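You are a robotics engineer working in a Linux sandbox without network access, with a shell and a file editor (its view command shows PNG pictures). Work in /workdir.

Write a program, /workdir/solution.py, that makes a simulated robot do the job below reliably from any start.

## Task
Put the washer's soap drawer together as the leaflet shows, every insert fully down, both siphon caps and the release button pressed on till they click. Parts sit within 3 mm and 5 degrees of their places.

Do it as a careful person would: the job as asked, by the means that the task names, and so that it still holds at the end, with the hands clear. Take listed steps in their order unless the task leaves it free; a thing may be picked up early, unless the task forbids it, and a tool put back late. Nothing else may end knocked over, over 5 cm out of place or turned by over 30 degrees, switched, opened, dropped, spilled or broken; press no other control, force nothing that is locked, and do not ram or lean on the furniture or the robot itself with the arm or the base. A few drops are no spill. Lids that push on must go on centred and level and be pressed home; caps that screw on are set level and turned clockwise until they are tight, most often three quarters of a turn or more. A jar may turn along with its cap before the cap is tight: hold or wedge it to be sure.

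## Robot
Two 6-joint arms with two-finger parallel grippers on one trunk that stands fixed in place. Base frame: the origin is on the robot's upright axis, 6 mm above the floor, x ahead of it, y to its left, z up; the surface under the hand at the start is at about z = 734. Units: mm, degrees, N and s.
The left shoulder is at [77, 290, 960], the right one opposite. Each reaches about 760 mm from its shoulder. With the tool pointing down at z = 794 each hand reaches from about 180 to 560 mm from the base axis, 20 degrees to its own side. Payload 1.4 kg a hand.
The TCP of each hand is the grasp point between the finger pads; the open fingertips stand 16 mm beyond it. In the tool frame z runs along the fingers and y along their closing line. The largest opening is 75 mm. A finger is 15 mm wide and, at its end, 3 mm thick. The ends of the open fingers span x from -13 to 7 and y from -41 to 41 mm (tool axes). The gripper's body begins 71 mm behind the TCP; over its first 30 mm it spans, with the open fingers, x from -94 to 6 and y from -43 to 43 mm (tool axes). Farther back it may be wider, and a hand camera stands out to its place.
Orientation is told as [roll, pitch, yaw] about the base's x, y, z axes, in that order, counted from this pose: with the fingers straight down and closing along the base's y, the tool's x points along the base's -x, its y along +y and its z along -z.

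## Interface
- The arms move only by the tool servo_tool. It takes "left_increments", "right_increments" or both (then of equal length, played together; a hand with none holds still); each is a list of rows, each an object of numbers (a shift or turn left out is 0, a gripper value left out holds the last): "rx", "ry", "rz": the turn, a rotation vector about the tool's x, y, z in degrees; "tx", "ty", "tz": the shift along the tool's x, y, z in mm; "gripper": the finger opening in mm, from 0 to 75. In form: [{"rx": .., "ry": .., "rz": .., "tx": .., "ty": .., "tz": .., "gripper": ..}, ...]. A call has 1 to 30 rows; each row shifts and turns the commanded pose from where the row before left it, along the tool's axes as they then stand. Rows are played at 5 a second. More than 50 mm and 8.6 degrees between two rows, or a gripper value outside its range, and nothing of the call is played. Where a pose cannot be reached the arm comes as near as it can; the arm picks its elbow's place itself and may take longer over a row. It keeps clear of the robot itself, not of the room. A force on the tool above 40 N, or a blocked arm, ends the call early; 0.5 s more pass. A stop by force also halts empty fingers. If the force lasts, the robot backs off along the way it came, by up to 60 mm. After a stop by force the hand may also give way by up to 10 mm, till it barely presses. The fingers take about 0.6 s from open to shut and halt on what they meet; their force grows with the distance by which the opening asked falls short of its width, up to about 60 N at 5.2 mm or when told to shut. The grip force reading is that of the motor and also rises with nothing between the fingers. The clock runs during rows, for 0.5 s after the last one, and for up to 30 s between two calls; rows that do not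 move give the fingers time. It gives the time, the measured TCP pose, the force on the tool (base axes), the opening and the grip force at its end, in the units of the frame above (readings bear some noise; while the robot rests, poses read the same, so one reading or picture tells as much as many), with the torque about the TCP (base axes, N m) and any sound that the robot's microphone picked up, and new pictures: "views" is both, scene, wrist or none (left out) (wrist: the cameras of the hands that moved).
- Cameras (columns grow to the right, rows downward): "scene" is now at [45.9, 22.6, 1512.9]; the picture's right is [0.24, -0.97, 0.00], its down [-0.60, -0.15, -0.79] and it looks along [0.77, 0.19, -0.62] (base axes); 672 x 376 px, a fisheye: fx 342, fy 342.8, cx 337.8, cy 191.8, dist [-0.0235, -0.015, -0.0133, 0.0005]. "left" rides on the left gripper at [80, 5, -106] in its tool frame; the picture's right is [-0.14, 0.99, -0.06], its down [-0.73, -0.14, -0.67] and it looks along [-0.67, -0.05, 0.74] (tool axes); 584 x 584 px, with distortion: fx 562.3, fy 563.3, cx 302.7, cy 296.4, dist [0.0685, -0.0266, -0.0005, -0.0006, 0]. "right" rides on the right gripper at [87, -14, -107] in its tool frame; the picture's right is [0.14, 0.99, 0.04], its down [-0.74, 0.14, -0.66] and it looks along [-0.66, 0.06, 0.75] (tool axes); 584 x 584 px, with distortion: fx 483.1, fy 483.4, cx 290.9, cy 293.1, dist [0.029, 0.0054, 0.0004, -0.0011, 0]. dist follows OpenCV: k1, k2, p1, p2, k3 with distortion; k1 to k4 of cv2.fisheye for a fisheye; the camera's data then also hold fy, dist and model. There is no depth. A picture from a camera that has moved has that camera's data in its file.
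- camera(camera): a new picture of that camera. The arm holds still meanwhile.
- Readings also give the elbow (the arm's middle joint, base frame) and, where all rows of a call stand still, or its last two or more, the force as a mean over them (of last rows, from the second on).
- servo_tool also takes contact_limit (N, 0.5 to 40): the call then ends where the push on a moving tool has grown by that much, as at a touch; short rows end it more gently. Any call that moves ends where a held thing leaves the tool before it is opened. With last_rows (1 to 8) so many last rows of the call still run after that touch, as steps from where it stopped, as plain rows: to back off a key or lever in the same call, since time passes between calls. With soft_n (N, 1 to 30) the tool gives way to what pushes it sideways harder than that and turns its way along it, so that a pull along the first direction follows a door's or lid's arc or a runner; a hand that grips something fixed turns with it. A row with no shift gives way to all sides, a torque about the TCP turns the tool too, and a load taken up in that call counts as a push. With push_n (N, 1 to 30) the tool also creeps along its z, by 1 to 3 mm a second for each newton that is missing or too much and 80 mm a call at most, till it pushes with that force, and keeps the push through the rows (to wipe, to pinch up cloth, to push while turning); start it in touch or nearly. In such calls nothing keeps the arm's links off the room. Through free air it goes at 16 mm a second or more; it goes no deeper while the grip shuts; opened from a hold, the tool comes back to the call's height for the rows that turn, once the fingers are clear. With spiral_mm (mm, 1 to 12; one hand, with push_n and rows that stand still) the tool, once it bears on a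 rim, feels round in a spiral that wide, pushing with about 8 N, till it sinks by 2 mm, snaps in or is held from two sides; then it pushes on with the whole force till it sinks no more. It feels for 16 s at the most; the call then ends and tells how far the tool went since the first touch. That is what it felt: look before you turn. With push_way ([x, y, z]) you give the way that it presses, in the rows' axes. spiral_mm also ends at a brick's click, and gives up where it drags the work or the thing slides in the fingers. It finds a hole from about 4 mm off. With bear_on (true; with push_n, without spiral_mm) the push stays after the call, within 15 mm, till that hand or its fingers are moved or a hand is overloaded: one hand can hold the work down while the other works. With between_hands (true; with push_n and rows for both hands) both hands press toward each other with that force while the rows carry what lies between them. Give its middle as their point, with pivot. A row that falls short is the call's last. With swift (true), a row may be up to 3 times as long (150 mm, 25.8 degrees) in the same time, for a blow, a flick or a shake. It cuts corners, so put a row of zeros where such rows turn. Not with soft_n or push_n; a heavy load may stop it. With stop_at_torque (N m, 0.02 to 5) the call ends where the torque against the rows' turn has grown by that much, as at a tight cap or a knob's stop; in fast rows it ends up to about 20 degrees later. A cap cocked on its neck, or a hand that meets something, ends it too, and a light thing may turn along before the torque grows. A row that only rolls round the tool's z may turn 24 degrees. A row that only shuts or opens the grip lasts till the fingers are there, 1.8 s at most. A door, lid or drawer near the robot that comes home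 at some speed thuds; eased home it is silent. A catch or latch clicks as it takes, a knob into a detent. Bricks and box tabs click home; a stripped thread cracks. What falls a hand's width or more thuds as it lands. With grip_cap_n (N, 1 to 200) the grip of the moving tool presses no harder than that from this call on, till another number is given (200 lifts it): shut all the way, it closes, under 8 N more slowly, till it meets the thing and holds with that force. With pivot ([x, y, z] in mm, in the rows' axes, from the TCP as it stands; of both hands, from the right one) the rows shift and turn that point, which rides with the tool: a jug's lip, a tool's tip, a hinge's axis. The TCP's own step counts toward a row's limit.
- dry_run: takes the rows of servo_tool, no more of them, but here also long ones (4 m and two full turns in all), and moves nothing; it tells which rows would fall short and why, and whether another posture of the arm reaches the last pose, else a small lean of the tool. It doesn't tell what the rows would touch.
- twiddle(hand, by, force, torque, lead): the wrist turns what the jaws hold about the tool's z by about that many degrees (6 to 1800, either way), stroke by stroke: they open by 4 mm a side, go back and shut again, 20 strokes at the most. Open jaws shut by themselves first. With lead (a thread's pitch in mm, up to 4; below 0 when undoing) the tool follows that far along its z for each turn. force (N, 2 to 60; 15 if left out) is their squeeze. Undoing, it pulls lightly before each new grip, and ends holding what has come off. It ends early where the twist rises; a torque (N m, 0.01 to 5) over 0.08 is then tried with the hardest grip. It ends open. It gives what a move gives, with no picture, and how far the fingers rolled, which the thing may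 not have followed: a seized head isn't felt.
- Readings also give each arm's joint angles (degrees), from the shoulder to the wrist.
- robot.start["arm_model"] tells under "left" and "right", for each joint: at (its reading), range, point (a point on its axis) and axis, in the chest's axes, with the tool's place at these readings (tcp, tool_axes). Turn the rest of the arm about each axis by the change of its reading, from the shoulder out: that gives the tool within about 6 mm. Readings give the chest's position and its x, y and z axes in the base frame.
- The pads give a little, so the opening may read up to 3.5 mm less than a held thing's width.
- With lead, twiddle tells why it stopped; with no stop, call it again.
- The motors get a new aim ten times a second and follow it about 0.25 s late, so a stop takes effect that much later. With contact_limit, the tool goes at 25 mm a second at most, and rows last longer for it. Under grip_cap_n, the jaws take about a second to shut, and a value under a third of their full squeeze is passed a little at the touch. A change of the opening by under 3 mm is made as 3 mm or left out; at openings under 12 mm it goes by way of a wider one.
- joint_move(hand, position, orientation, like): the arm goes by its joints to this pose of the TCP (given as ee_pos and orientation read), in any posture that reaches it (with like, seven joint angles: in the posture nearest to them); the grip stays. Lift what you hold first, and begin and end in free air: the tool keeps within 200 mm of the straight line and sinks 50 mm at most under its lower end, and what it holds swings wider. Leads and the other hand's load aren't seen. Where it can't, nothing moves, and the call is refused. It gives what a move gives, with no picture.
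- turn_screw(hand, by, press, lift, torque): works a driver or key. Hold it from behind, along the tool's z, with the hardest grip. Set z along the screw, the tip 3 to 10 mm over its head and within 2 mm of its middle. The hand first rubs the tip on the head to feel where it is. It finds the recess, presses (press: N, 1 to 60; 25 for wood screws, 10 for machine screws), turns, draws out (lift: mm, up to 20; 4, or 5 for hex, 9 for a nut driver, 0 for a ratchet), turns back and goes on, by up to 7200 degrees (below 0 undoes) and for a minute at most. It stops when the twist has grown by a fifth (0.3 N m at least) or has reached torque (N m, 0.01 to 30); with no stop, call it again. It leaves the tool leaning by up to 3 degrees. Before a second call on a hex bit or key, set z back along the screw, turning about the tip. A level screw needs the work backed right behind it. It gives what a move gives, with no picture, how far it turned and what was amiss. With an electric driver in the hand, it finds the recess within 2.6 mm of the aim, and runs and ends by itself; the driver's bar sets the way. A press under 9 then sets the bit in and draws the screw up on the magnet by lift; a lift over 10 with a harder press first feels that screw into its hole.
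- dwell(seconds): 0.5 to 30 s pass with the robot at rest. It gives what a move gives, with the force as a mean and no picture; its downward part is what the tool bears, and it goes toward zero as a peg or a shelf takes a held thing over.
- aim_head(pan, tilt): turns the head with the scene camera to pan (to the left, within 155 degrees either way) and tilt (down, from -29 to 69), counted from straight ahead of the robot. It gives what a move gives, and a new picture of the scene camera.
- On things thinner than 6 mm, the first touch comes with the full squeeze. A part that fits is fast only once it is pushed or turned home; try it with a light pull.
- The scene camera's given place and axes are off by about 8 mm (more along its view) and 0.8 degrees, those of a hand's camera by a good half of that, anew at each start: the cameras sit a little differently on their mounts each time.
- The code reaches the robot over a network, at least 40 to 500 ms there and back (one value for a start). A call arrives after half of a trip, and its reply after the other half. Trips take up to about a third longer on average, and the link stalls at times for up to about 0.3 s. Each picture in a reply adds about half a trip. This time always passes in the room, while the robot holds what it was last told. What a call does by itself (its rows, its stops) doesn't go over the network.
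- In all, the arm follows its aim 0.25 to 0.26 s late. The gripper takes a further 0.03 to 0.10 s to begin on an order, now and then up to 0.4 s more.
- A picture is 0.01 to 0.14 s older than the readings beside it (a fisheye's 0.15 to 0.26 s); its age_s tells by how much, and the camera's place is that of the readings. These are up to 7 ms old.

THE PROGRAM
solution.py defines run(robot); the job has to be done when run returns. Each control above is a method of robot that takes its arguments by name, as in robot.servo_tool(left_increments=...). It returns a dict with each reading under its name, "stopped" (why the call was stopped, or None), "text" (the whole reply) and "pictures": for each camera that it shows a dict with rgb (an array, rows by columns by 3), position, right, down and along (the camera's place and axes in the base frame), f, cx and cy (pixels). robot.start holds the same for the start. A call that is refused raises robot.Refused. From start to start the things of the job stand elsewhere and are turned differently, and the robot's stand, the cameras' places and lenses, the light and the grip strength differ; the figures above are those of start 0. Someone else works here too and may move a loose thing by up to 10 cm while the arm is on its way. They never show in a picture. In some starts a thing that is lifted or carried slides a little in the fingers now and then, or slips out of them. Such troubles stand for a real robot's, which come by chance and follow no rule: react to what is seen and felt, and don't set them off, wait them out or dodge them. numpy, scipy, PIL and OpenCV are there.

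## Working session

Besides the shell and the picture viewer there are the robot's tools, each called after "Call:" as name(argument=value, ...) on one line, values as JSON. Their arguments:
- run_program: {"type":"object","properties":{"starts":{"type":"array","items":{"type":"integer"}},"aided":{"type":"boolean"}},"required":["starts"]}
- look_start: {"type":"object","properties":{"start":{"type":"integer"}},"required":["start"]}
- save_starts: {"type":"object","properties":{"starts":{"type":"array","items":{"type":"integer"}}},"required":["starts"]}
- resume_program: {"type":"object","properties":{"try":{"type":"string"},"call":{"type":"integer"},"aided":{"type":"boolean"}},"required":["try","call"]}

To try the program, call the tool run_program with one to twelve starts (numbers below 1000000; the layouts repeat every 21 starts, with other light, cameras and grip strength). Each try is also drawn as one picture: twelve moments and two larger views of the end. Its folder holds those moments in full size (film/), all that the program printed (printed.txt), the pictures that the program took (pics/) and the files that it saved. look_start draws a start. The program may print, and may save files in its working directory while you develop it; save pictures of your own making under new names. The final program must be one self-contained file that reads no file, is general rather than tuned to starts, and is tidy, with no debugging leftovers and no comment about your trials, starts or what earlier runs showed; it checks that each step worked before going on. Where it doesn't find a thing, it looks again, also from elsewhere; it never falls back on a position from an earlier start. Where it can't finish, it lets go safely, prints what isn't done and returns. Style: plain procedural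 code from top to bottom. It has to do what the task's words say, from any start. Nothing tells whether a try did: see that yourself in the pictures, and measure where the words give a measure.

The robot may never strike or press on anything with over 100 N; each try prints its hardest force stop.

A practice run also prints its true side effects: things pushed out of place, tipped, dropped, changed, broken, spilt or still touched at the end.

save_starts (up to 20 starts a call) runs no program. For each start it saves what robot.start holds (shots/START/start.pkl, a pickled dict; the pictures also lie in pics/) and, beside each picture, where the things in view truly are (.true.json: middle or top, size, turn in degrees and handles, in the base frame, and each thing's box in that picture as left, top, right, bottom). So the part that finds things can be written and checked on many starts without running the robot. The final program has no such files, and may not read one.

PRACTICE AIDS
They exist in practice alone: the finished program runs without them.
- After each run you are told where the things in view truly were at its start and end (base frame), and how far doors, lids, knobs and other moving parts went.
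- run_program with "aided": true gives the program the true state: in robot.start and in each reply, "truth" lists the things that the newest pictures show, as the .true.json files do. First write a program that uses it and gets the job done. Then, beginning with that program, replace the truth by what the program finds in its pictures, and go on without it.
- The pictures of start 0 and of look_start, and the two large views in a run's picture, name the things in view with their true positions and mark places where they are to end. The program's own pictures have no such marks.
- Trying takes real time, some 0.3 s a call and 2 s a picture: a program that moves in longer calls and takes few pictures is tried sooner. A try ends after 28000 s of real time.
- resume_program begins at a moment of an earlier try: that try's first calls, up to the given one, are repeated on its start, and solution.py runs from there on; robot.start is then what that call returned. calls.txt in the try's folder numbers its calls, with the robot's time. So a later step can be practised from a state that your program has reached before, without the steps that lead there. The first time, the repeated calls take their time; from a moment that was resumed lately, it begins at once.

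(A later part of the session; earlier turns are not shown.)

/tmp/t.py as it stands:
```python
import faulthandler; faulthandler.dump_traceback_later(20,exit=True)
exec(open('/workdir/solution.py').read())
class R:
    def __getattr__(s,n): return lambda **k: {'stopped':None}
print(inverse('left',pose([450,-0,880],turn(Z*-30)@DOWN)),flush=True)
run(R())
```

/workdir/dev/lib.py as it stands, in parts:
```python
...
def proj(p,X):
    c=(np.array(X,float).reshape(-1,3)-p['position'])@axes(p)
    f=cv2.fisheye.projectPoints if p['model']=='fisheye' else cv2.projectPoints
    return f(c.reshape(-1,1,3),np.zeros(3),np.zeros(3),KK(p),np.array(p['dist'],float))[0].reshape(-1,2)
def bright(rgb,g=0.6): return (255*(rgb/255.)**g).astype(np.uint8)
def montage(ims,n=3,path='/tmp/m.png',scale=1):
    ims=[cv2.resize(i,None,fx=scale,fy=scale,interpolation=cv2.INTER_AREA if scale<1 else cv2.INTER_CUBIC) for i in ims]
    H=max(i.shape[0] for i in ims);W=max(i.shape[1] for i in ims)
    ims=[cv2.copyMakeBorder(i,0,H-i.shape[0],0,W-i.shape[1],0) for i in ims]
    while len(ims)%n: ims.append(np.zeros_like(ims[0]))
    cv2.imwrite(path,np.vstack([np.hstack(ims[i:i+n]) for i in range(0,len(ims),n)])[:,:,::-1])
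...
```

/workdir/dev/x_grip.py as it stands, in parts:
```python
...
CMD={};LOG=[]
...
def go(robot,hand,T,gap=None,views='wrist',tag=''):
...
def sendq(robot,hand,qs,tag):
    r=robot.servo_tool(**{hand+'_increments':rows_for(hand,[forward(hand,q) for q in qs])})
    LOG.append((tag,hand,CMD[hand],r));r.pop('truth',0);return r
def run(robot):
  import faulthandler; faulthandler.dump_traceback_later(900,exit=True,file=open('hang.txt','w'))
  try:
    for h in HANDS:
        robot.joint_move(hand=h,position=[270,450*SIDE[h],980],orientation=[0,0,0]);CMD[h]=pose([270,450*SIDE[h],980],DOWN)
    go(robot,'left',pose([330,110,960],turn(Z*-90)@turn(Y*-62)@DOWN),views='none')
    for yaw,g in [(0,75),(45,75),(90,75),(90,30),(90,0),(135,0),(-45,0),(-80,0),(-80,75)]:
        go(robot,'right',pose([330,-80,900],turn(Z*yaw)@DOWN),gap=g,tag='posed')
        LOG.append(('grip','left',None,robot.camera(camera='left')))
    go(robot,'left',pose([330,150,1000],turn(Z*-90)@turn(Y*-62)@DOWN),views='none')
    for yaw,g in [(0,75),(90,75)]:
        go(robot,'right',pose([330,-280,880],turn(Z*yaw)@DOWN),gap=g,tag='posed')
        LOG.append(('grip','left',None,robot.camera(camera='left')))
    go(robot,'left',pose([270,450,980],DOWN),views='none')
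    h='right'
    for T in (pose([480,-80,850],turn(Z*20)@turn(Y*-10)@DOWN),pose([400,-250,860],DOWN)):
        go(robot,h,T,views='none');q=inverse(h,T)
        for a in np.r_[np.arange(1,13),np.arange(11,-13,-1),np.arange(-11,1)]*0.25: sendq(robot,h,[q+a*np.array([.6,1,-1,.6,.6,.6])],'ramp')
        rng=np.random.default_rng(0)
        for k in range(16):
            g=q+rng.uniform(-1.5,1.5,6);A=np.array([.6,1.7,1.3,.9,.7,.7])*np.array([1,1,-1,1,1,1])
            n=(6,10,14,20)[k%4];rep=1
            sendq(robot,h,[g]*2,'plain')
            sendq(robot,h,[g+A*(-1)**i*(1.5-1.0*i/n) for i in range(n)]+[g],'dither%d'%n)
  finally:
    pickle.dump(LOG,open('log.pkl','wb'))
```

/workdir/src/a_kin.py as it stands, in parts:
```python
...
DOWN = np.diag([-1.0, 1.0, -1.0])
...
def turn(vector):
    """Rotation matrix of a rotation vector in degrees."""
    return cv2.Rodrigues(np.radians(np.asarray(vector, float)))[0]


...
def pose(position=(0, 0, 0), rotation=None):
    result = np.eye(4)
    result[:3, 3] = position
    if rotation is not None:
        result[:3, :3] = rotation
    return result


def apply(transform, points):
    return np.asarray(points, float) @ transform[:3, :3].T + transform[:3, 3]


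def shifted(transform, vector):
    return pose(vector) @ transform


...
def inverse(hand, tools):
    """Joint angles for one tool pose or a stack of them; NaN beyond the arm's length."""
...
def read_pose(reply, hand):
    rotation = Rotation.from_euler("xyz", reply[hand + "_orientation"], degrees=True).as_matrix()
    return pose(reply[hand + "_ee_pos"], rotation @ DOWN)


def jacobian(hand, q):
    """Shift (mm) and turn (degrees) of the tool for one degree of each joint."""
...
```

View /tmp/m.png

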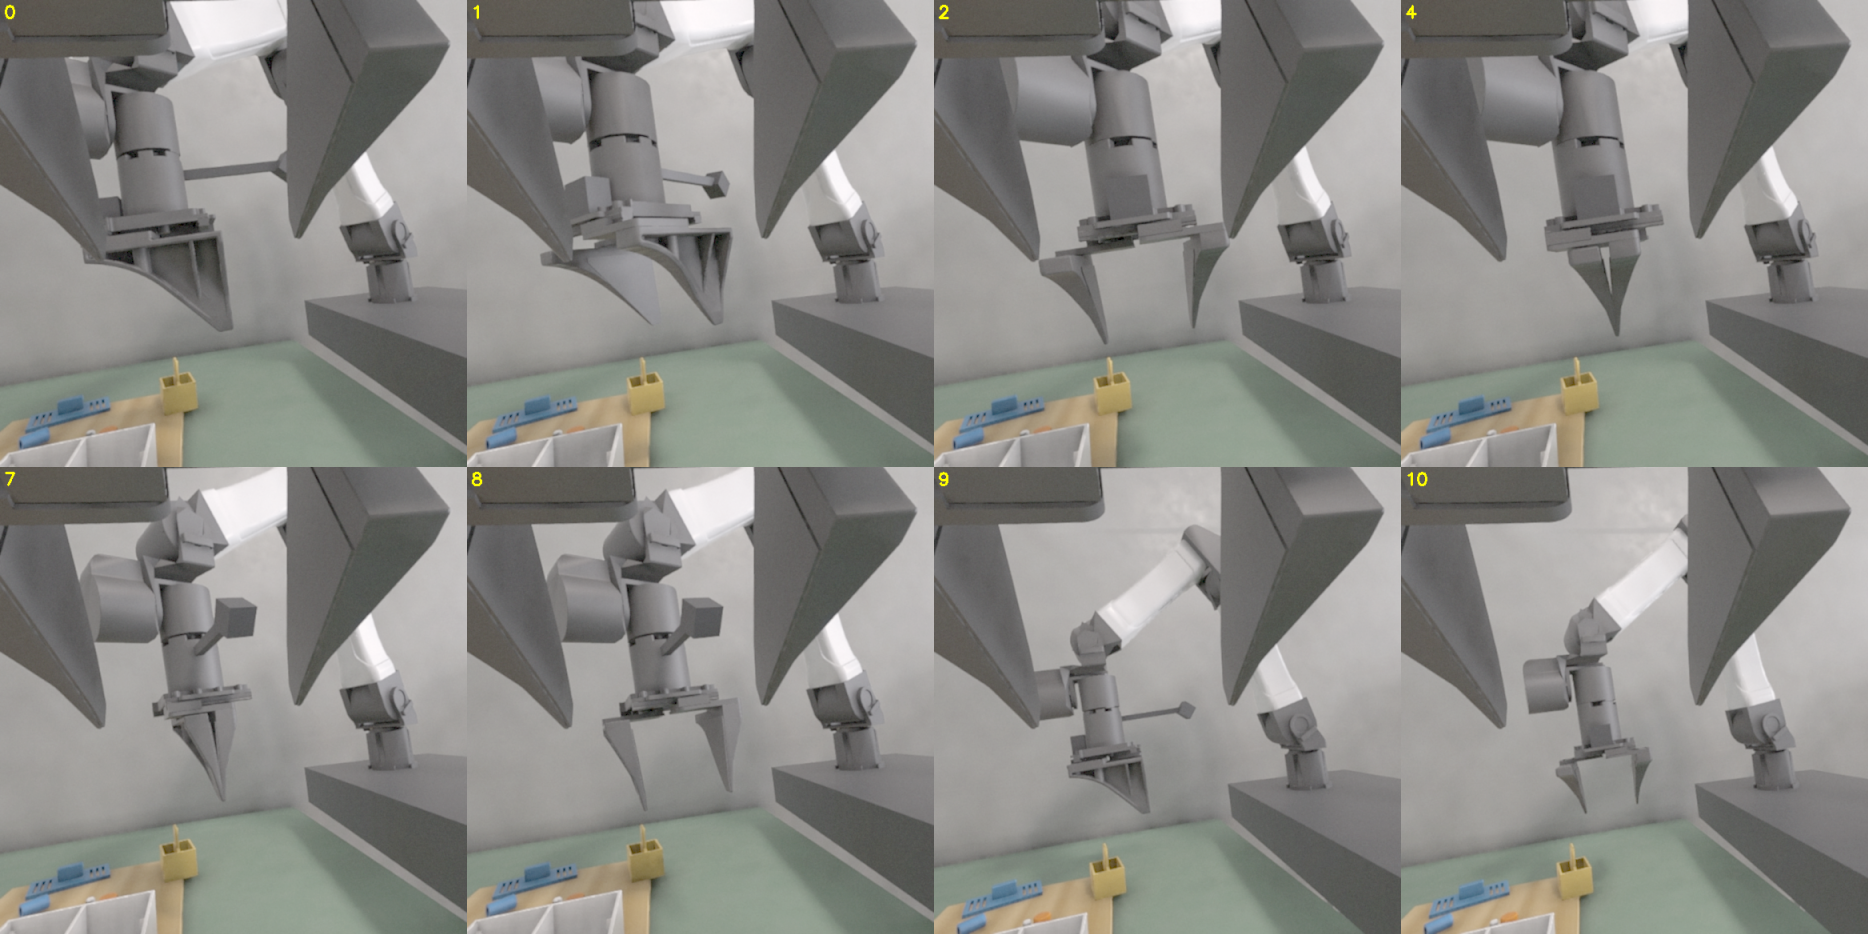

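```bash
cd /workdir; cat > dev/k2.py <<'E'
import sys;sys.path.insert(0,'dev')
from lib import *
exec(open('src/a_kin.py').read())
A=pickle.load(open('runs/008_start21/log.pkl','rb'))
L=[l for l in A if l[0]=='grip'];P=[l for l in A if l[0]=='posed']
ims=[]
for i,plane in [(0,'y'),(2,'x'),(4,'x')]:
    p=L[i][3]['pictures']['left'];T=read_pose(P[i][3],'right')
    a,z=np.meshgrid(np.arange(-100,100,1/3.),np.arange(-150,50,1/3.))
    pts=np.stack([a,a*0+40,z] if plane=='y' else [a*0,a,z],-1).reshape(-1,3)
    uv=proj(p,apply(T,pts)).reshape(*a.shape,2).astype(np.float32)
    im=cv2.remap(bright(p['rgb'],0.45),uv[...,0],uv[...,1],1)
    for k in range(0,200,10):
        im[k*3,::3]=(255,0,0) if k%50==0 else (0,0,255);im[::3,k*3]=(255,0,0) if k%50==0 else (0,0,255)
    ims.append(im)
montage(ims)
h='right'
last=None
for l in A:
    if l[0] in('ramp','plain') or l[0][:3]=='dit':
        q=inverse(h,read_pose(l[3],h));qc=inverse(h,l[2])
        if l[0]=='ramp':
            if last is None: q0=qc;n=0
            n+=1
            if n<40: print('r',qc-q0,q-q0)
            last=1
        elif l[0]!='plain': print(l[0],qc-q,(read_pose(l[3],h)-l[2])[:3,3])
E
python3 dev/k2.py
```

```text
r [0. 0. 0. 0. 0. 0.] [-0.42 -1.39  0.72 -0.07  0.57  0.33]
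r [ 0.15  0.25 -0.25  0.15  0.15  0.15] [-0.35 -0.88  0.1   0.04  0.57  0.36]
r [ 0.3  0.5 -0.5  0.3  0.3  0.3] [-0.15 -0.6  -0.21  0.37  0.61  0.35]
r [ 0.45  0.75 -0.75  0.45  0.45  0.45] [ 0.11 -0.55 -0.25  0.45  0.63  0.38]
r [ 0.6  1.  -1.   0.6  0.6  0.6] [ 0.22 -0.27 -0.26  0.38  0.65  0.37]
r [ 0.75  1.25 -1.25  0.75  0.75  0.75] [ 0.23 -0.1  -0.44  0.49  0.77  0.45]
r [ 0.9  1.5 -1.5  0.9  0.9  0.9] [ 0.45 -0.09 -0.49  0.52  0.77  0.44]
r [ 1.05  1.75 -1.75  1.05  1.05  1.05] [ 0.65 -0.05 -0.51  0.51  0.77  0.44]
r [ 1.2  2.  -2.   1.2  1.2  1.2] [ 0.68  0.63 -0.91  0.73  0.72  0.39]
r [ 1.35  2.25 -2.25  1.35  1.35  1.35] [ 0.84  0.74 -1.07  0.86  0.97  0.63]
r [ 1.5  2.5 -2.5  1.5  1.5  1.5] [ 1.19  0.83 -1.04  0.83  0.99  0.69]
r [ 1.65  2.75 -2.75  1.65  1.65  1.65] [ 1.22  1.09 -1.19  0.91  1.16  0.95]
r [ 1.5  2.5 -2.5  1.5  1.5  1.5] [ 1.23  1.1  -1.44  1.05  1.16  1.04]
r [ 1.35  2.25 -2.25  1.35  1.35  1.35] [ 1.18  1.25 -1.9   1.46  1.16  0.98]
r [ 1.2  2.  -2.   1.2  1.2  1.2] [ 1.13  1.25 -1.86  1.44  1.06  0.94]
r [ 1.05  1.75 -1.75  1.05  1.05  1.05] [ 1.    1.2  -1.82  1.45  1.06  0.97]
r [ 0.9  1.5 -1.5  0.9  0.9  0.9] [ 0.96  1.16 -1.77  1.14  1.04  1.01]
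r [ 0.75  1.25 -1.25  0.75  0.75  0.75] [ 0.87  1.13 -1.03  0.72  1.07  0.99]
r [ 0.6  1.  -1.   0.6  0.6  0.6] [ 0.87  1.16 -1.11  0.78  0.95  0.9 ]
r [ 0.45  0.75 -0.75  0.45  0.45  0.45] [ 0.83  1.17 -1.14  0.81  0.96  0.94]
r [ 0.3  0.5 -0.5  0.3  0.3  0.3] [ 0.64  1.18 -1.21  0.87  0.93  0.73]
r [ 0.15  0.25 -0.25  0.15  0.15  0.15] [ 0.47  1.2  -1.25  0.9   0.82  0.69]
r [0. 0. 0. 0. 0. 0.] [ 0.34  1.09 -0.67  0.53  0.71  0.52]
r [-0.15 -0.25  0.25 -0.15 -0.15 -0.15] [ 0.13  1.2  -0.79  0.55  0.71  0.53]
r [-0.3 -0.5  0.5 -0.3 -0.3 -0.3] [0.04 1.06 0.42 0.11 0.45 0.31]
r [-0.45 -0.75  0.75 -0.45 -0.45 -0.45] [-0.02  1.    0.55 -0.01  0.02  0.19]
r [-0.6 -1.   1.  -0.6 -0.6 -0.6] [-0.24  1.02  0.48  0.04 -0.    0.01]
r [-0.75 -1.25  1.25 -0.75 -0.75 -0.75] [-0.47  0.52  0.57 -0.16 -0.01 -0.15]
r [-0.9 -1.5  1.5 -0.9 -0.9 -0.9] [-0.53  0.36  0.92 -0.39 -0.35 -0.39]
r [-1.05 -1.75  1.75 -1.05 -1.05 -1.05] [-0.67  0.39  0.74 -0.34 -0.38 -0.44]
r [-1.2 -2.   2.  -1.2 -1.2 -1.2] [-0.88 -0.07  1.26 -0.69 -0.45 -0.63]
r [-1.35 -2.25  2.25 -1.35 -1.35 -1.35] [-1.01 -0.35  1.47 -0.79 -0.7  -0.8 ]
r [-1.5 -2.5  2.5 -1.5 -1.5 -1.5] [-1.11 -0.31  1.38 -0.72 -0.81 -0.89]
r [-1.65 -2.75  2.75 -1.65 -1.65 -1.65] [-1.26 -0.9   2.21 -1.03 -1.05 -1.03]
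r [-1.8 -3.   3.  -1.8 -1.8 -1.8] [-1.6  -0.83  2.11 -1.   -1.06 -1.09]
r [-1.95 -3.25  3.25 -1.95 -1.95 -1.95] [-1.59 -1.73  3.06 -1.59 -1.5  -1.39]
r [-1.8 -3.   3.  -1.8 -1.8 -1.8] [-1.58 -1.74  3.12 -1.74 -1.52 -1.4 ]
r [-1.65 -2.75  2.75 -1.65 -1.65 -1.65] [-1.52 -1.71  3.02 -1.67 -1.53 -1.46]
r [-1.5 -2.5  2.5 -1.5 -1.5 -1.5] [-1.43 -1.68  3.   -1.59 -1.39 -1.35]
dither6 [-0.05  0.12  0.45 -0.49  0.32  0.43] [ 0.29 -0.04  2.89]
dither10 [ 0.04 -0.04 -0.48  0.23  0.19 -0.27] [-0.81 -1.64 -2.34]
dither14 [ 0.07 -1.07 -0.44  0.24  0.29  0.41] [ -2.15  -2.45 -10.49]
dither20 [-0.03  0.13 -0.9   0.41 -0.2   0.31] [-2.49 -0.08 -2.96]
dither6 [-0.02 -0.29  0.22 -0.17 -0.14  0.28] [-0.58  0.58 -1.31]
dither10 [ 0.08 -0.24  0.15 -0.32 -0.3  -0.1 ] [-1.   -0.44 -1.24]
dither14 [-0.05  0.01 -0.81  0.28 -0.16 -0.08] [-2.95 -0.62 -3.34]
dither20 [ 0.13 -0.74 -0.39  0.11 -0.3   0.35] [-2.48 -1.23 -7.49]
dither6 [-0.04  0.49 -0.37  0.05  0.46 -0.33] [-0.02 -1.43  2.25]
dither10 [ 0.18 -0.71 -0.62  0.14 -0.34 -0.21] [-2.98 -2.25 -8.25]
dither14 [ 0.03 -0.4  -0.92  0.18 -0.13  0.38] [-3.94 -1.59 -7.33]
dither20 [-0.17  0.62 -0.12 -0.06  0.42  0.45] [0.16 0.71 4.42]
dither6 [ 0.08  0.33 -0.7   0.21  0.3   0.27] [-1.01 -2.03 -0.41]
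dither10 [ 0.14 -0.76 -0.8   0.19  0.09 -0.09] [-3.39 -3.55 -9.32]
dither14 [-0.14  0.17 -0.57  0.2  -0.21 -0.06] [-2.19  0.83 -1.08]
dither20 [ 0.01  0.45 -0.7   0.21  0.34  0.38] [-0.99 -1.44  0.51]
dither6 [ 0.11  0.3  -0.6   0.08  0.31  0.33] [-2.34 -1.65 -0.51]
dither10 [ 0.04  0.18 -0.39  0.11  0.2  -0.11] [-1.3  -1.07 -0.35]
dither14 [-0.01 -0.45 -0.42 -0.    0.29  0.4 ] [-3.03 -0.96 -4.03]
dither20 [-0.21  0.42 -0.53  0.05 -0.14  0.44] [-2.34  1.76  0.53]
dither6 [-0.02  0.22 -0.31 -0.06 -0.2   0.31] [-1.7   0.69  0.32]
dither10 [-0.02  0.15 -0.3  -0.17 -0.27 -0.19] [-2.23  0.43 -0.02]
dither14 [-0.13  0.16 -0.47  0.07 -0.1  -0.05] [-2.28  0.74 -0.61]
dither20 [ 0.09 -0.25 -0.58  0.12 -0.35  0.26] [-3.27  0.26 -3.38]
dither6 [-0.18  0.2  -0.45  0.03  0.33 -0.3 ] [-2.17 -0.38 -0.39]
dither10 [ 0.15 -0.33 -0.29  0.03 -0.34 -0.28] [-2.01 -0.35 -2.81]
dither14 [ 0.01 -0.08 -0.48  0.01 -0.13  0.32] [-2.77  0.21 -2.13]
dither20 [-0.11 -0.05 -0.49 -0.01  0.35  0.49] [-2.99 -0.33 -1.95]
dither6 [ 0.04  0.15 -0.91  0.4   0.3   0.36] [-3.21 -1.24 -2.47]
dither10 [ 0.15  0.16 -0.6  -0.   -0.03 -0.24] [-3.05 -1.43 -1.1 ]
dither14 [-0.1   0.34 -0.6   0.08 -0.37 -0.18] [-2.69  1.16 -0.08]
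dither20 [-0.03  0.2  -0.53  0.08  0.39  0.28] [-2.19 -1.08 -0.74]
```

View /tmp/m.png

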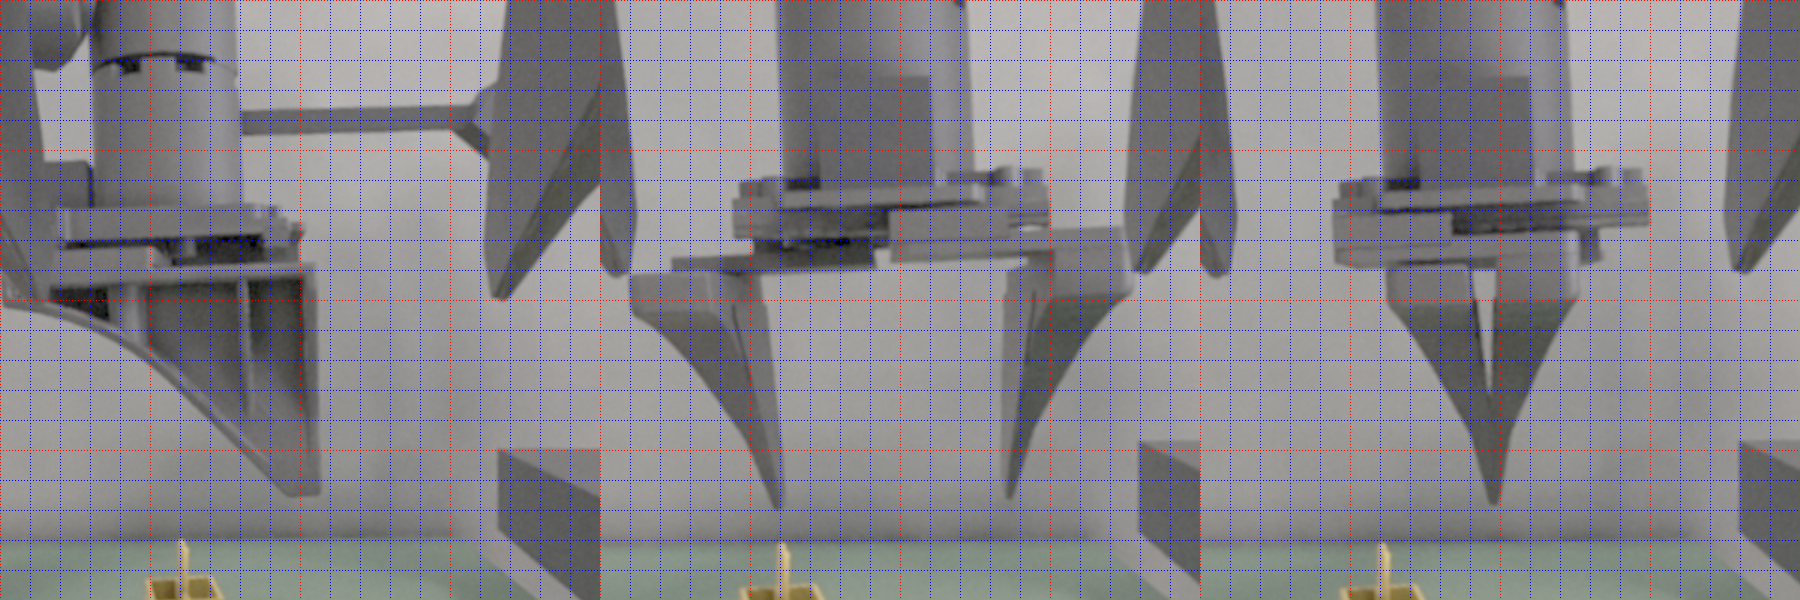

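```bash
cd /workdir
cat > dev/k3.py <<'E'
import sys;sys.path.insert(0,'dev')
from lib import *
exec(open('src/a_kin.py').read())
A=[l for l in pickle.load(open('runs/008_start21/log.pkl','rb')) if l[0][:3] in('ram','pla','dit')]
h='right'
for S in (A[:len(A)//2],A[len(A)//2:]):
    E=[];W=[];Q=[]
    for l in S:
        q=inverse(h,read_pose(l[3],h));qc=inverse(h,l[2]);E.append(np.r_[qc-q,1]);W.append(np.r_[l[3]['right_ft_force'],l[3]['right_torque']])
    E=np.array(E);W=np.array(W)
    M=np.linalg.lstsq(E,W,rcond=None)[0].T
    print('res',(W-E@M.T).std(0));print(M)
    J=jacobian(h,q);J[:3]*=180/np.pi/1000
    print(J.T@M*57.3)
    print('tau res',((W-E@M.T)@J).std(0))
E
python3 dev/k3.py
```

```text
res [1.7  0.99 0.59 0.02 0.02 0.02]
[[-4.07 -2.01  1.85  1.45  1.07 -0.1   0.64]
 [-3.14 -1.11  1.02  0.79  0.62  0.07  0.28]
 [-1.37  0.54  0.84  0.    0.13  0.4   0.12]
 [ 0.    0.01 -0.    0.02 -0.06 -0.   -0.  ]
 [-0.02 -0.   -0.01 -0.04 -0.01 -0.01  0.01]
 [-0.04  0.   -0.01  0.01 -0.02 -0.06  0.01]]
[[-22.63   0.45  -0.86  -0.07  -0.67  -0.27  -1.48]
 [ 67.44   0.98 -35.77 -13.25 -10.55 -10.08  -7.33]
 [ 98.38  28.73 -45.35 -28.57 -20.44  -4.84 -12.43]
 [ 69.36  32.14 -29.39 -25.46 -16.23   0.75  -9.4 ]
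 [ -8.65   0.39  -0.16  -0.09  -3.19   0.35  -0.53]
 [  1.36   0.75  -0.99   0.04  -1.22  -3.37   0.26]]
tau res [0.25 0.42 0.61 0.45 0.09 0.03]
res [1.02 0.53 0.52 0.02 0.02 0.02]
[[-1.58 -1.75  2.44  0.65  0.52 -0.07  1.66]
 [-1.69 -0.23  0.38  0.2   0.03  0.24  0.22]
 [-0.54  0.82  0.89  0.24  0.08 -0.37  0.1 ]
 [-0.02  0.   -0.01  0.01 -0.07  0.   -0.  ]
 [-0.03 -0.   -0.   -0.03  0.01 -0.01  0.01]
 [-0.05 -0.    0.    0.03  0.01 -0.04  0.01]]
[[-30.2    1.59  -0.92   3.32  -0.86   2.7   -0.99]
 [ 19.1   -4.96 -30.98 -10.32  -3.36   6.37 -11.25]
 [ 38.5   24.31 -56.07 -17.24  -9.53   3.95 -32.15]
 [ 21.78  26.22 -31.39 -10.57  -5.82  -1.22 -22.1 ]
 [-15.18   0.77  -0.24   1.08  -4.49   2.33  -0.35]
 [  1.13   0.36  -0.67   1.26   0.25  -2.84   0.02]]
tau res [0.19 0.22 0.38 0.23 0.09 0.03]
```

```bash
cd /workdir; cat > dev/k3.py <<'E'
import sys;sys.path.insert(0,'dev')
from lib import *
exec(open('src/a_kin.py').read())
A=[l for l in pickle.load(open('runs/008_start21/log.pkl','rb')) if l[0][:3] in('ram',)]
h='right'
for S in (A[:len(A)//2],A[len(A)//2:]):
    q0=inverse(h,S[0][2])
    for l in S[4:28]:
        q=inverse(h,read_pose(l[3],h));qc=inverse(h,l[2])
        J=jacobian(h,q);J[:3]*=180/np.pi/1000
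        print((qc-q0)[1:4],(q-q0)[1:4],(qc-q)[:4],-J[:3,:3].T@l[3]['right_ft_force'],-J[3:,3:].T@l[3]['right_torque'],l[3]['time_s'])
    print()
E
python3 dev/k3.py
```

```text
[ 1.  -1.   0.6] [-0.27 -0.26  0.38] [ 0.38  1.27 -0.74  0.22] [-0.01 -1.14 -2.08] [-0.01 -0.02  0.  ] 51.5
[ 1.25 -1.25  0.75] [-0.1  -0.44  0.49] [ 0.52  1.35 -0.81  0.26] [ 0.05 -1.19 -2.1 ] [ 0.01 -0.02  0.01] 52.3
[ 1.5 -1.5  0.9] [-0.09 -0.49  0.52] [ 0.45  1.59 -1.01  0.38] [ 0.05 -0.64 -1.43] [0.04 0.03 0.04] 53.1
[ 1.75 -1.75  1.05] [-0.05 -0.51  0.51] [ 0.4   1.8  -1.24  0.54] [ 0.34 -0.54 -1.35] [0.02 0.06 0.01] 53.9
[ 2.  -2.   1.2] [ 0.63 -0.91  0.73] [ 0.52  1.37 -1.09  0.47] [ 0.17 -0.49 -1.72] [0.01 0.02 0.04] 54.6
[ 2.25 -2.25  1.35] [ 0.74 -1.07  0.86] [ 0.51  1.51 -1.18  0.49] [ 0.55 -1.14 -1.75] [0.02 0.05 0.09] 55.4
[ 2.5 -2.5  1.5] [ 0.83 -1.04  0.83] [ 0.31  1.67 -1.46  0.67] [ 0.02 -1.1  -2.24] [ 0.02  0.04 -0.01] 56.2
[ 2.75 -2.75  1.65] [ 1.09 -1.19  0.91] [ 0.43  1.66 -1.56  0.74] [ 0.06 -1.   -2.15] [0.04 0.01 0.06] 56.9
[ 2.5 -2.5  1.5] [ 1.1  -1.44  1.05] [ 0.27  1.4  -1.06  0.45] [ 0.2  -1.07 -2.07] [0.02 0.02 0.04] 57.8
[ 2.25 -2.25  1.35] [ 1.25 -1.9   1.46] [ 0.17  1.   -0.35 -0.11] [0.01 0.48 0.31] [-0.02  0.03  0.03] 58.6
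[ 2.  -2.   1.2] [ 1.25 -1.86  1.44] [ 0.07  0.75 -0.14 -0.24] [0.18 0.3  0.22] [-0.01 -0.01 -0.01] 59.3
[ 1.75 -1.75  1.05] [ 1.2  -1.82  1.45] [ 0.05  0.55  0.07 -0.4 ] [ 0.01 -0.04 -0.54] [0.01 0.02 0.02] 60.1
[ 1.5 -1.5  0.9] [ 1.16 -1.77  1.14] [-0.06  0.34  0.27 -0.24] [0.78 0.67 1.12] [-0.04 -0.02  0.02] 60.9
[ 1.25 -1.25  0.75] [ 1.13 -1.03  0.72] [-0.12  0.12 -0.22  0.03] [-0.05  0.93  1.12] [-0.05  0.01 -0.01] 61.7
[ 1.  -1.   0.6] [ 1.16 -1.11  0.78] [-0.27 -0.16  0.11 -0.18] [0.11 0.5  1.02] [-0.01 -0.03 -0.06] 62.5
[ 0.75 -0.75  0.45] [ 1.17 -1.14  0.81] [-0.38 -0.42  0.39 -0.36] [-0.17  0.36  0.94] [-0.02  0.01 -0.01] 63.2
[ 0.5 -0.5  0.3] [ 1.18 -1.21  0.87] [-0.34 -0.68  0.71 -0.57] [-0.5   0.64  0.68] [ 0.02 -0.02 -0.02] 64.0
[ 0.25 -0.25  0.15] [ 1.2  -1.25  0.9 ] [-0.32 -0.95  1.   -0.75] [-0.26  0.72  0.89] [-0.   -0.07 -0.07] 64.8
[0. 0. 0.] [ 1.09 -0.67  0.53] [-0.34 -1.09  0.67 -0.53] [0.48 1.23 1.84] [-0.03 -0.04 -0.04] 65.5
[-0.25  0.25 -0.15] [ 1.2  -0.79  0.55] [-0.28 -1.45  1.04 -0.7 ] [-0.5   0.46  1.1 ] [-0.01 -0.07 -0.03] 66.3
[-0.5  0.5 -0.3] [1.06 0.42 0.11] [-0.34 -1.56  0.08 -0.41] [-0.44  0.12  1.26] [-0.01 -0.03 -0.07] 67.1
[-0.75  0.75 -0.45] [ 1.    0.55 -0.01] [-0.43 -1.75  0.2  -0.44] [ 0.03 -0.4   0.51] [ 0.01 -0.03 -0.04] 67.9
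[-1.   1.  -0.6] [1.02 0.48 0.04] [-0.36 -2.02  0.52 -0.64] [-0.19  0.21  1.21] [-0.02 -0.08 -0.06] 68.6
[-1.25  1.25 -0.75] [ 0.52  0.57 -0.16] [-0.28 -1.77  0.68 -0.59] [-0.15  0.64  1.77] [-0.06 -0.05 -0.03] 69.4

[ 1.  -1.   0.6] [0.65 0.17 0.42] [ 0.26  0.35 -1.17  0.18] [-0.09 -0.51 -0.78] [-0.03  0.04  0.  ] 159.6
[ 1.25 -1.25  0.75] [0.55 0.06 0.32] [ 0.4   0.7  -1.31  0.43] [ 0.51 -0.24 -0.69] [-0.    0.03  0.03] 160.3
[ 1.5 -1.5  0.9] [ 0.68 -0.55  0.6 ] [ 0.25  0.82 -0.95  0.3 ] [ 0.17 -0.65 -1.41] [0.04 0.06 0.04] 161.1
[ 1.75 -1.75  1.05] [ 0.63 -0.46  0.53] [ 0.43  1.12 -1.29  0.52] [-0.19 -0.45 -1.36] [0.   0.05 0.07] 161.9
[ 2.  -2.   1.2] [ 0.62 -0.45  0.52] [ 0.53  1.38 -1.55  0.68] [ 0.13 -1.13 -1.85] [0.01 0.04 0.03] 162.7
[ 2.25 -2.25  1.35] [ 0.81 -1.01  0.88] [ 0.35  1.44 -1.24  0.47] [ 0.26 -0.7  -1.75] [-0.02  0.04  0.03] 163.5
[ 2.5 -2.5  1.5] [ 0.95 -0.98  0.9 ] [ 0.34  1.55 -1.52  0.6 ] [ 0.11 -0.49 -1.5 ] [ 0.01  0.07 -0.02] 164.2
[ 2.75 -2.75  1.65] [ 1.28 -1.2   0.86] [ 0.49  1.47 -1.55  0.79] [-0.25 -0.61 -1.61] [0.03 0.06 0.01] 165.0
[ 2.5 -2.5  1.5] [ 1.27 -1.28  0.95] [ 0.34  1.23 -1.22  0.55] [ 0.19 -0.58 -1.5 ] [0.02 0.04 0.02] 165.8
[ 2.25 -2.25  1.35] [ 1.25 -1.27  0.96] [ 0.26  1.   -0.98  0.39] [-0.16 -0.47 -1.43] [ 0.02  0.02 -0.01] 166.5
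[ 2.  -2.   1.2] [ 1.24 -1.31  0.9 ] [ 0.25  0.76 -0.69  0.3 ] [-0.13 -0.01 -0.29] [-0.03  0.04 -0.01] 167.3
[ 1.75 -1.75  1.05] [ 1.25 -1.35  0.95] [ 0.1  0.5 -0.4  0.1] [0.28 0.19 0.27] [-0.    0.03  0.  ] 168.1
[ 1.5 -1.5  0.9] [ 1.25 -1.34  0.94] [ 0.08  0.25 -0.16 -0.04] [-0.05  0.06  0.29] [-0.   -0.    0.01] 168.9
[ 1.25 -1.25  0.75] [ 1.23 -1.34  0.96] [-0.03  0.02  0.09 -0.21] [-0.1   0.23  0.47] [ 0.01 -0.01 -0.03] 169.6
[ 1.  -1.   0.6] [ 1.15 -1.27  0.87] [-0.2  -0.15  0.27 -0.27] [-0.4   0.71  1.16] [-0.02 -0.    0.  ] 170.4
[ 0.75 -0.75  0.45] [ 1.18 -0.79  0.66] [-0.33 -0.43  0.04 -0.21] [-0.04  0.62  1.29] [-0.01 -0.   -0.05] 171.2
[ 0.5 -0.5  0.3] [ 1.23 -0.86  0.69] [-0.2  -0.73  0.36 -0.39] [0.07 0.39 1.23] [-0.03 -0.02 -0.  ] 172.0
[ 0.25 -0.25  0.15] [ 1.18 -0.25  0.34] [-0.33 -0.93 -0.   -0.19] [0.23 0.53 1.57] [-0.04 -0.02 -0.06] 172.7
[0. 0. 0.] [ 1.19 -0.33  0.42] [-0.33 -1.19  0.33 -0.42] [0.1  0.49 1.45] [-0.03 -0.03 -0.01] 173.5
[-0.25  0.25 -0.15] [0.81 0.26 0.02] [-0.35 -1.06 -0.01 -0.17] [-0.42  0.34  1.39] [-0.04 -0.08 -0.02] 174.3
[-0.5  0.5 -0.3] [ 0.81  0.26 -0.08] [-0.31 -1.31  0.24 -0.22] [-0.29  0.08  1.06] [-0.07 -0.03 -0.02] 175.1
[-0.75  0.75 -0.45] [ 0.2   0.78 -0.36] [-0.34 -0.95 -0.03 -0.09] [-0.18  0.45  1.52] [-0.03 -0.03 -0.07] 176.0
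[-1.   1.  -0.6] [ 0.28  0.64 -0.19] [-0.35 -1.28  0.36 -0.41] [-0.39  0.05  1.09] [-0.06 -0.05 -0.05] 176.8
[-1.25  1.25 -0.75] [-0.05  0.82 -0.42] [-0.36 -1.2   0.43 -0.33] [0.12 0.15 1.5 ] [-0.01 -0.06 -0.03] 177.6
```

```bash
cd /workdir; python3 - <<'E'
s=open('dev/x_grip.py').read()
s=s[:s.index("    go(robot,'left',pose([330,110")]+'''
    h='right'
    T=pose([480,-80,850],turn(Z*20)@turn(Y*-10)@DOWN)
    go(robot,h,T,views='none',gap=0);q=inverse(h,T)
    for j,step in ((2,.12),(3,.08),(4,.08),(1,.15)):
        for a in np.r_[np.arange(1,21),[20]*3,np.arange(19,-16,-1),0]*step: sendq(robot,h,[q+a*np.eye(6)[j]],'j%d'%j)
    T=pose([480,-270,800],DOWN);go(robot,h,shifted(T,Z*60),views='none');go(robot,h,T,views='none')
    for z in np.r_[np.arange(785,725,-4)]: 
        r=sendq(robot,h,[inverse(h,pose([480,-270,z],DOWN))],'press')
        if r.get('right_ft_force',[0,0,0])[2]>18: break
    for d in [(0,2),(0,4),(0,6),(0,8),(0,11),(0,14),(0,7),(0,0),(3,0),(6,0),(9,0),(12,0),(0,0),(-4,0),(-8,0),(-12,0),(0,0)]:
        r=sendq(robot,h,[inverse(h,pose([480+d[0],-270+d[1],z],DOWN))],'side')
    for z in (z+5,z+10,z+15,z+20,z+25,785): r=sendq(robot,h,[inverse(h,pose([480,-270,z],DOWN))],'press')
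    for kw in (dict(push_n=3),{},dict(push_n=10),{},dict(push_n=25),{}):
        r=robot.servo_tool(right_increments=[{}]*15,**kw);LOG.append(('push',h,CMD[h],r));print(kw,r.get('text'))
    r=robot.servo_tool(right_increments=[{'tz':-10}]*6);LOG.append(('push',h,CMD[h],r))
  finally:
    pickle.dump(LOG,open('log.pkl','wb'))
'''
open('dev/x_fric.py','w').write(s)
E
cat src/a_kin.py dev/x_fric.py > solution.py; cd /tmp; timeout 60 python3 -u t.py 2>&1 | tail -3
cat > /workdir/dev/k4.py <<'E'
import sys;sys.path.insert(0,'dev')
from lib import *
exec(open('src/a_kin.py').read())
A=pickle.load(open(glob.glob('runs/009*/log.pkl')[0],'rb'))
h='right';np.set_printoptions(linewidth=250)
for j in (2,3,4,1):
    S=[l for l in A if l[0]=='j%d'%j];q0=inverse(h,S[-1][2])
    print(j,' '.join('%.2f:%.2f'%((inverse(h,l[2])-q0)[j],(inverse(h,read_pose(l[3],h))-q0)[j]) for l in S))
    Q=np.array([inverse(h,read_pose(l[3],h))-q0 for l in S]);print(' ptp',np.ptp(Q,axis=0))
for l in A:
    if l[0] in('press','side','push'):
        q=inverse(h,read_pose(l[3],h));J=jacobian(h,q);J[:3]*=180/np.pi/1000
        print(l[0],l[2][:3,3],l[3]['right_ee_pos'],(inverse(h,l[2])-q).round(1),l[3]['right_ft_force'],l[3]['right_torque'])
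print(J[:3])
E
```

```text
{} None
{'push_n': 25} None
{} None
```

Call:
run_program(starts=[21])

```text
start 21: the program ran to its end; ended at 247 s after 286 calls; force stops 0; side effects: drawer board is still touched; picture: runs/009_start21/film.png
truly, at the start (base frame, mm): grey divider middle [515.0, 222.0, 784.0], turned -86.0 degrees; green liquid gate middle [420.0, 195.0, 784.0], turned -105.0 degrees; yellow strainer middle [394.0, -291.0, 784.0], turned 13.0 degrees; blue grille middle [547.0, -324.0, 764.0], turned 18.0 degrees; front panel middle [520.0, 337.0, 786.0], turned 139.0 degrees; blue siphon cap middle [489.0, 191.0, 761.0], turned 123.0 degrees; blue siphon cap middle [555.0, -238.0, 761.0], turned -161.0 degrees; orange release button middle [466.0, -212.0, 760.0], turned -131.0 degrees
truly, at the end (base frame, mm): grey divider middle [515.0, 222.0, 784.0], turned -86.0 degrees; green liquid gate middle [420.0, 195.0, 784.0], turned -105.0 degrees; yellow strainer middle [394.0, -291.0, 784.0], turned 13.0 degrees; blue grille middle [547.0, -324.0, 764.0], turned 18.0 degrees; front panel middle [520.0, 337.0, 786.0], turned 139.0 degrees; blue siphon cap middle [487.0, 190.0, 761.0], turned -162.0 degrees; blue siphon cap middle [554.0, -235.0, 761.0], turned 127.0 degrees; orange release button middle [466.0, -212.0, 760.0], turned -131.0 degrees; drawer work board middle [489.0, 0.0, 754.0], turned -86.0 degrees; soap drawer middle [450.0, -14.0, 777.0], turned -86.0 degrees; soap drawer leaflet middle [753.0, -112.0, 873.0], turned -81.0 degrees
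left_mean force: [-0.51, 0.31, -1.41]
left_torque: [0.03, -0.05, -0.05]
left_finger_gap: 75.1
left_finger_force: 0.0
left_joint angles: [-30.8, 5.6, 0.0, 99.9, 75.3, 90.3, -31.0]
left_elbow: [99.1, 323.1, 1223.0]
right_ee_pos: [486.0, -271.1, 766.6]
right_orientation: [-0.5, -1.3, -0.4]
right_ft_force: [-2.3, -0.9, 11.1]
right_mean force: [-2.79, -0.29, 11.5]
right_torque: [-0.03, 0.0, -0.02]
right_finger_gap: 0.0
right_finger_force: 44.0
right_joint angles: [3.7, 54.9, 0.0, 73.3, 50.6, 90.5, 4.0]
right_elbow: [295.1, -285.0, 1112.0]
right joints allow a turn about the tool's z of: [110.0, -120.0]
chest position: [-0.2, -0.1, 960.0]
chest axes: [[1.0, 0.0, 0.0002], [0.0, 1.0, -0.0001], [-0.0002, 0.0001, 1.0]]
head pan, tilt: [15.9, 68.8]
{'push_n': 25} time_s: 241.5
left_ee_pos: [268.3, 451.9, 975.7]
left_orientation: [-0.1, 0.8, -0.2]
left_ft_force: [-0.4, 0.4, -1.3]
left_mean force: [-0.52, -0.01, -1.45]
left_torque: [0.03, 0.0, -0.07]
left_finger_gap: 75.1
left_finger_force: 0.0
left_joint angles: [-30.8, 5.6, 0.0, 99.9, 75.3, 90.3, -31.0]
left_elbow: [99.1, 323.1, 1223.0]
right_ee_pos: [486.4, -270.5, 764.2]
right_orientation: [-0.5, -0.6, -0.3]
right_ft_force: [-4.6, -0.8, 25.3]
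right_mean force: [-5.18, -0.64, 21.28]
right_torque: [-0.06, -0.11, -0.04]
right_finger_gap: 0.0
right_finger_force: 44.2
right_joint angles: [3.7, 55.9, 0.0, 72.0, 51.5, 90.5, 4.0]
right_elbow: [298.0, -284.1, 1107.8]
right joints allow a turn about the tool's z of: [110.0, -120.0]
chest position: [-0.4, 0.0, 960.0]
chest axes: [[1.0, 0.0, 0.0005], [0.0, 1.0, -0.0002], [-0.0005, 0.0002, 1.0]]
head pan, tilt: [15.9, 68.8]
{} time_s: 245.1
left_ee_pos: [268.3, 451.9, 975.7]
left_orientation: [-0.1, 0.8, -0.2]
left_ft_force: [-0.5, -0.3, -1.0]
left_mean force: [-0.25, 0.2, -1.37]
left_torque: [0.03, 0.02, -0.07]
left_finger_gap: 75.1
left_finger_force: 0.0
left_joint angles: [-30.8, 5.6, 0.0, 99.9, 75.3, 90.3, -31.0]
left_elbow: [99.1, 323.1, 1223.0]
right_ee_pos: [486.5, -270.8, 764.2]
right_orientation: [-0.5, -0.6, -0.3]
right_ft_force: [-5.5, -0.9, 25.3]
right_mean force: [-5.45, -0.61, 25.08]
right_torque: [-0.04, -0.14, -0.08]
right_finger_gap: 0.0
right_finger_force: 43.5
right_joint angles: [3.7, 55.9, 0.0, 71.9, 51.6, 90.5, 4.0]
right_elbow: [298.0, -285.0, 1107.9]
right joints allow a turn about the tool's z of: [110.0, -120.0]
chest position: [-0.4, 0.0, 960.0]
chest axes: [[1.0, 0.0, 0.0005], [0.0, 1.0, -0.0002], [-0.0005, 0.0002, 1.0]]
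head pan, tilt: [15.9, 68.8]
```

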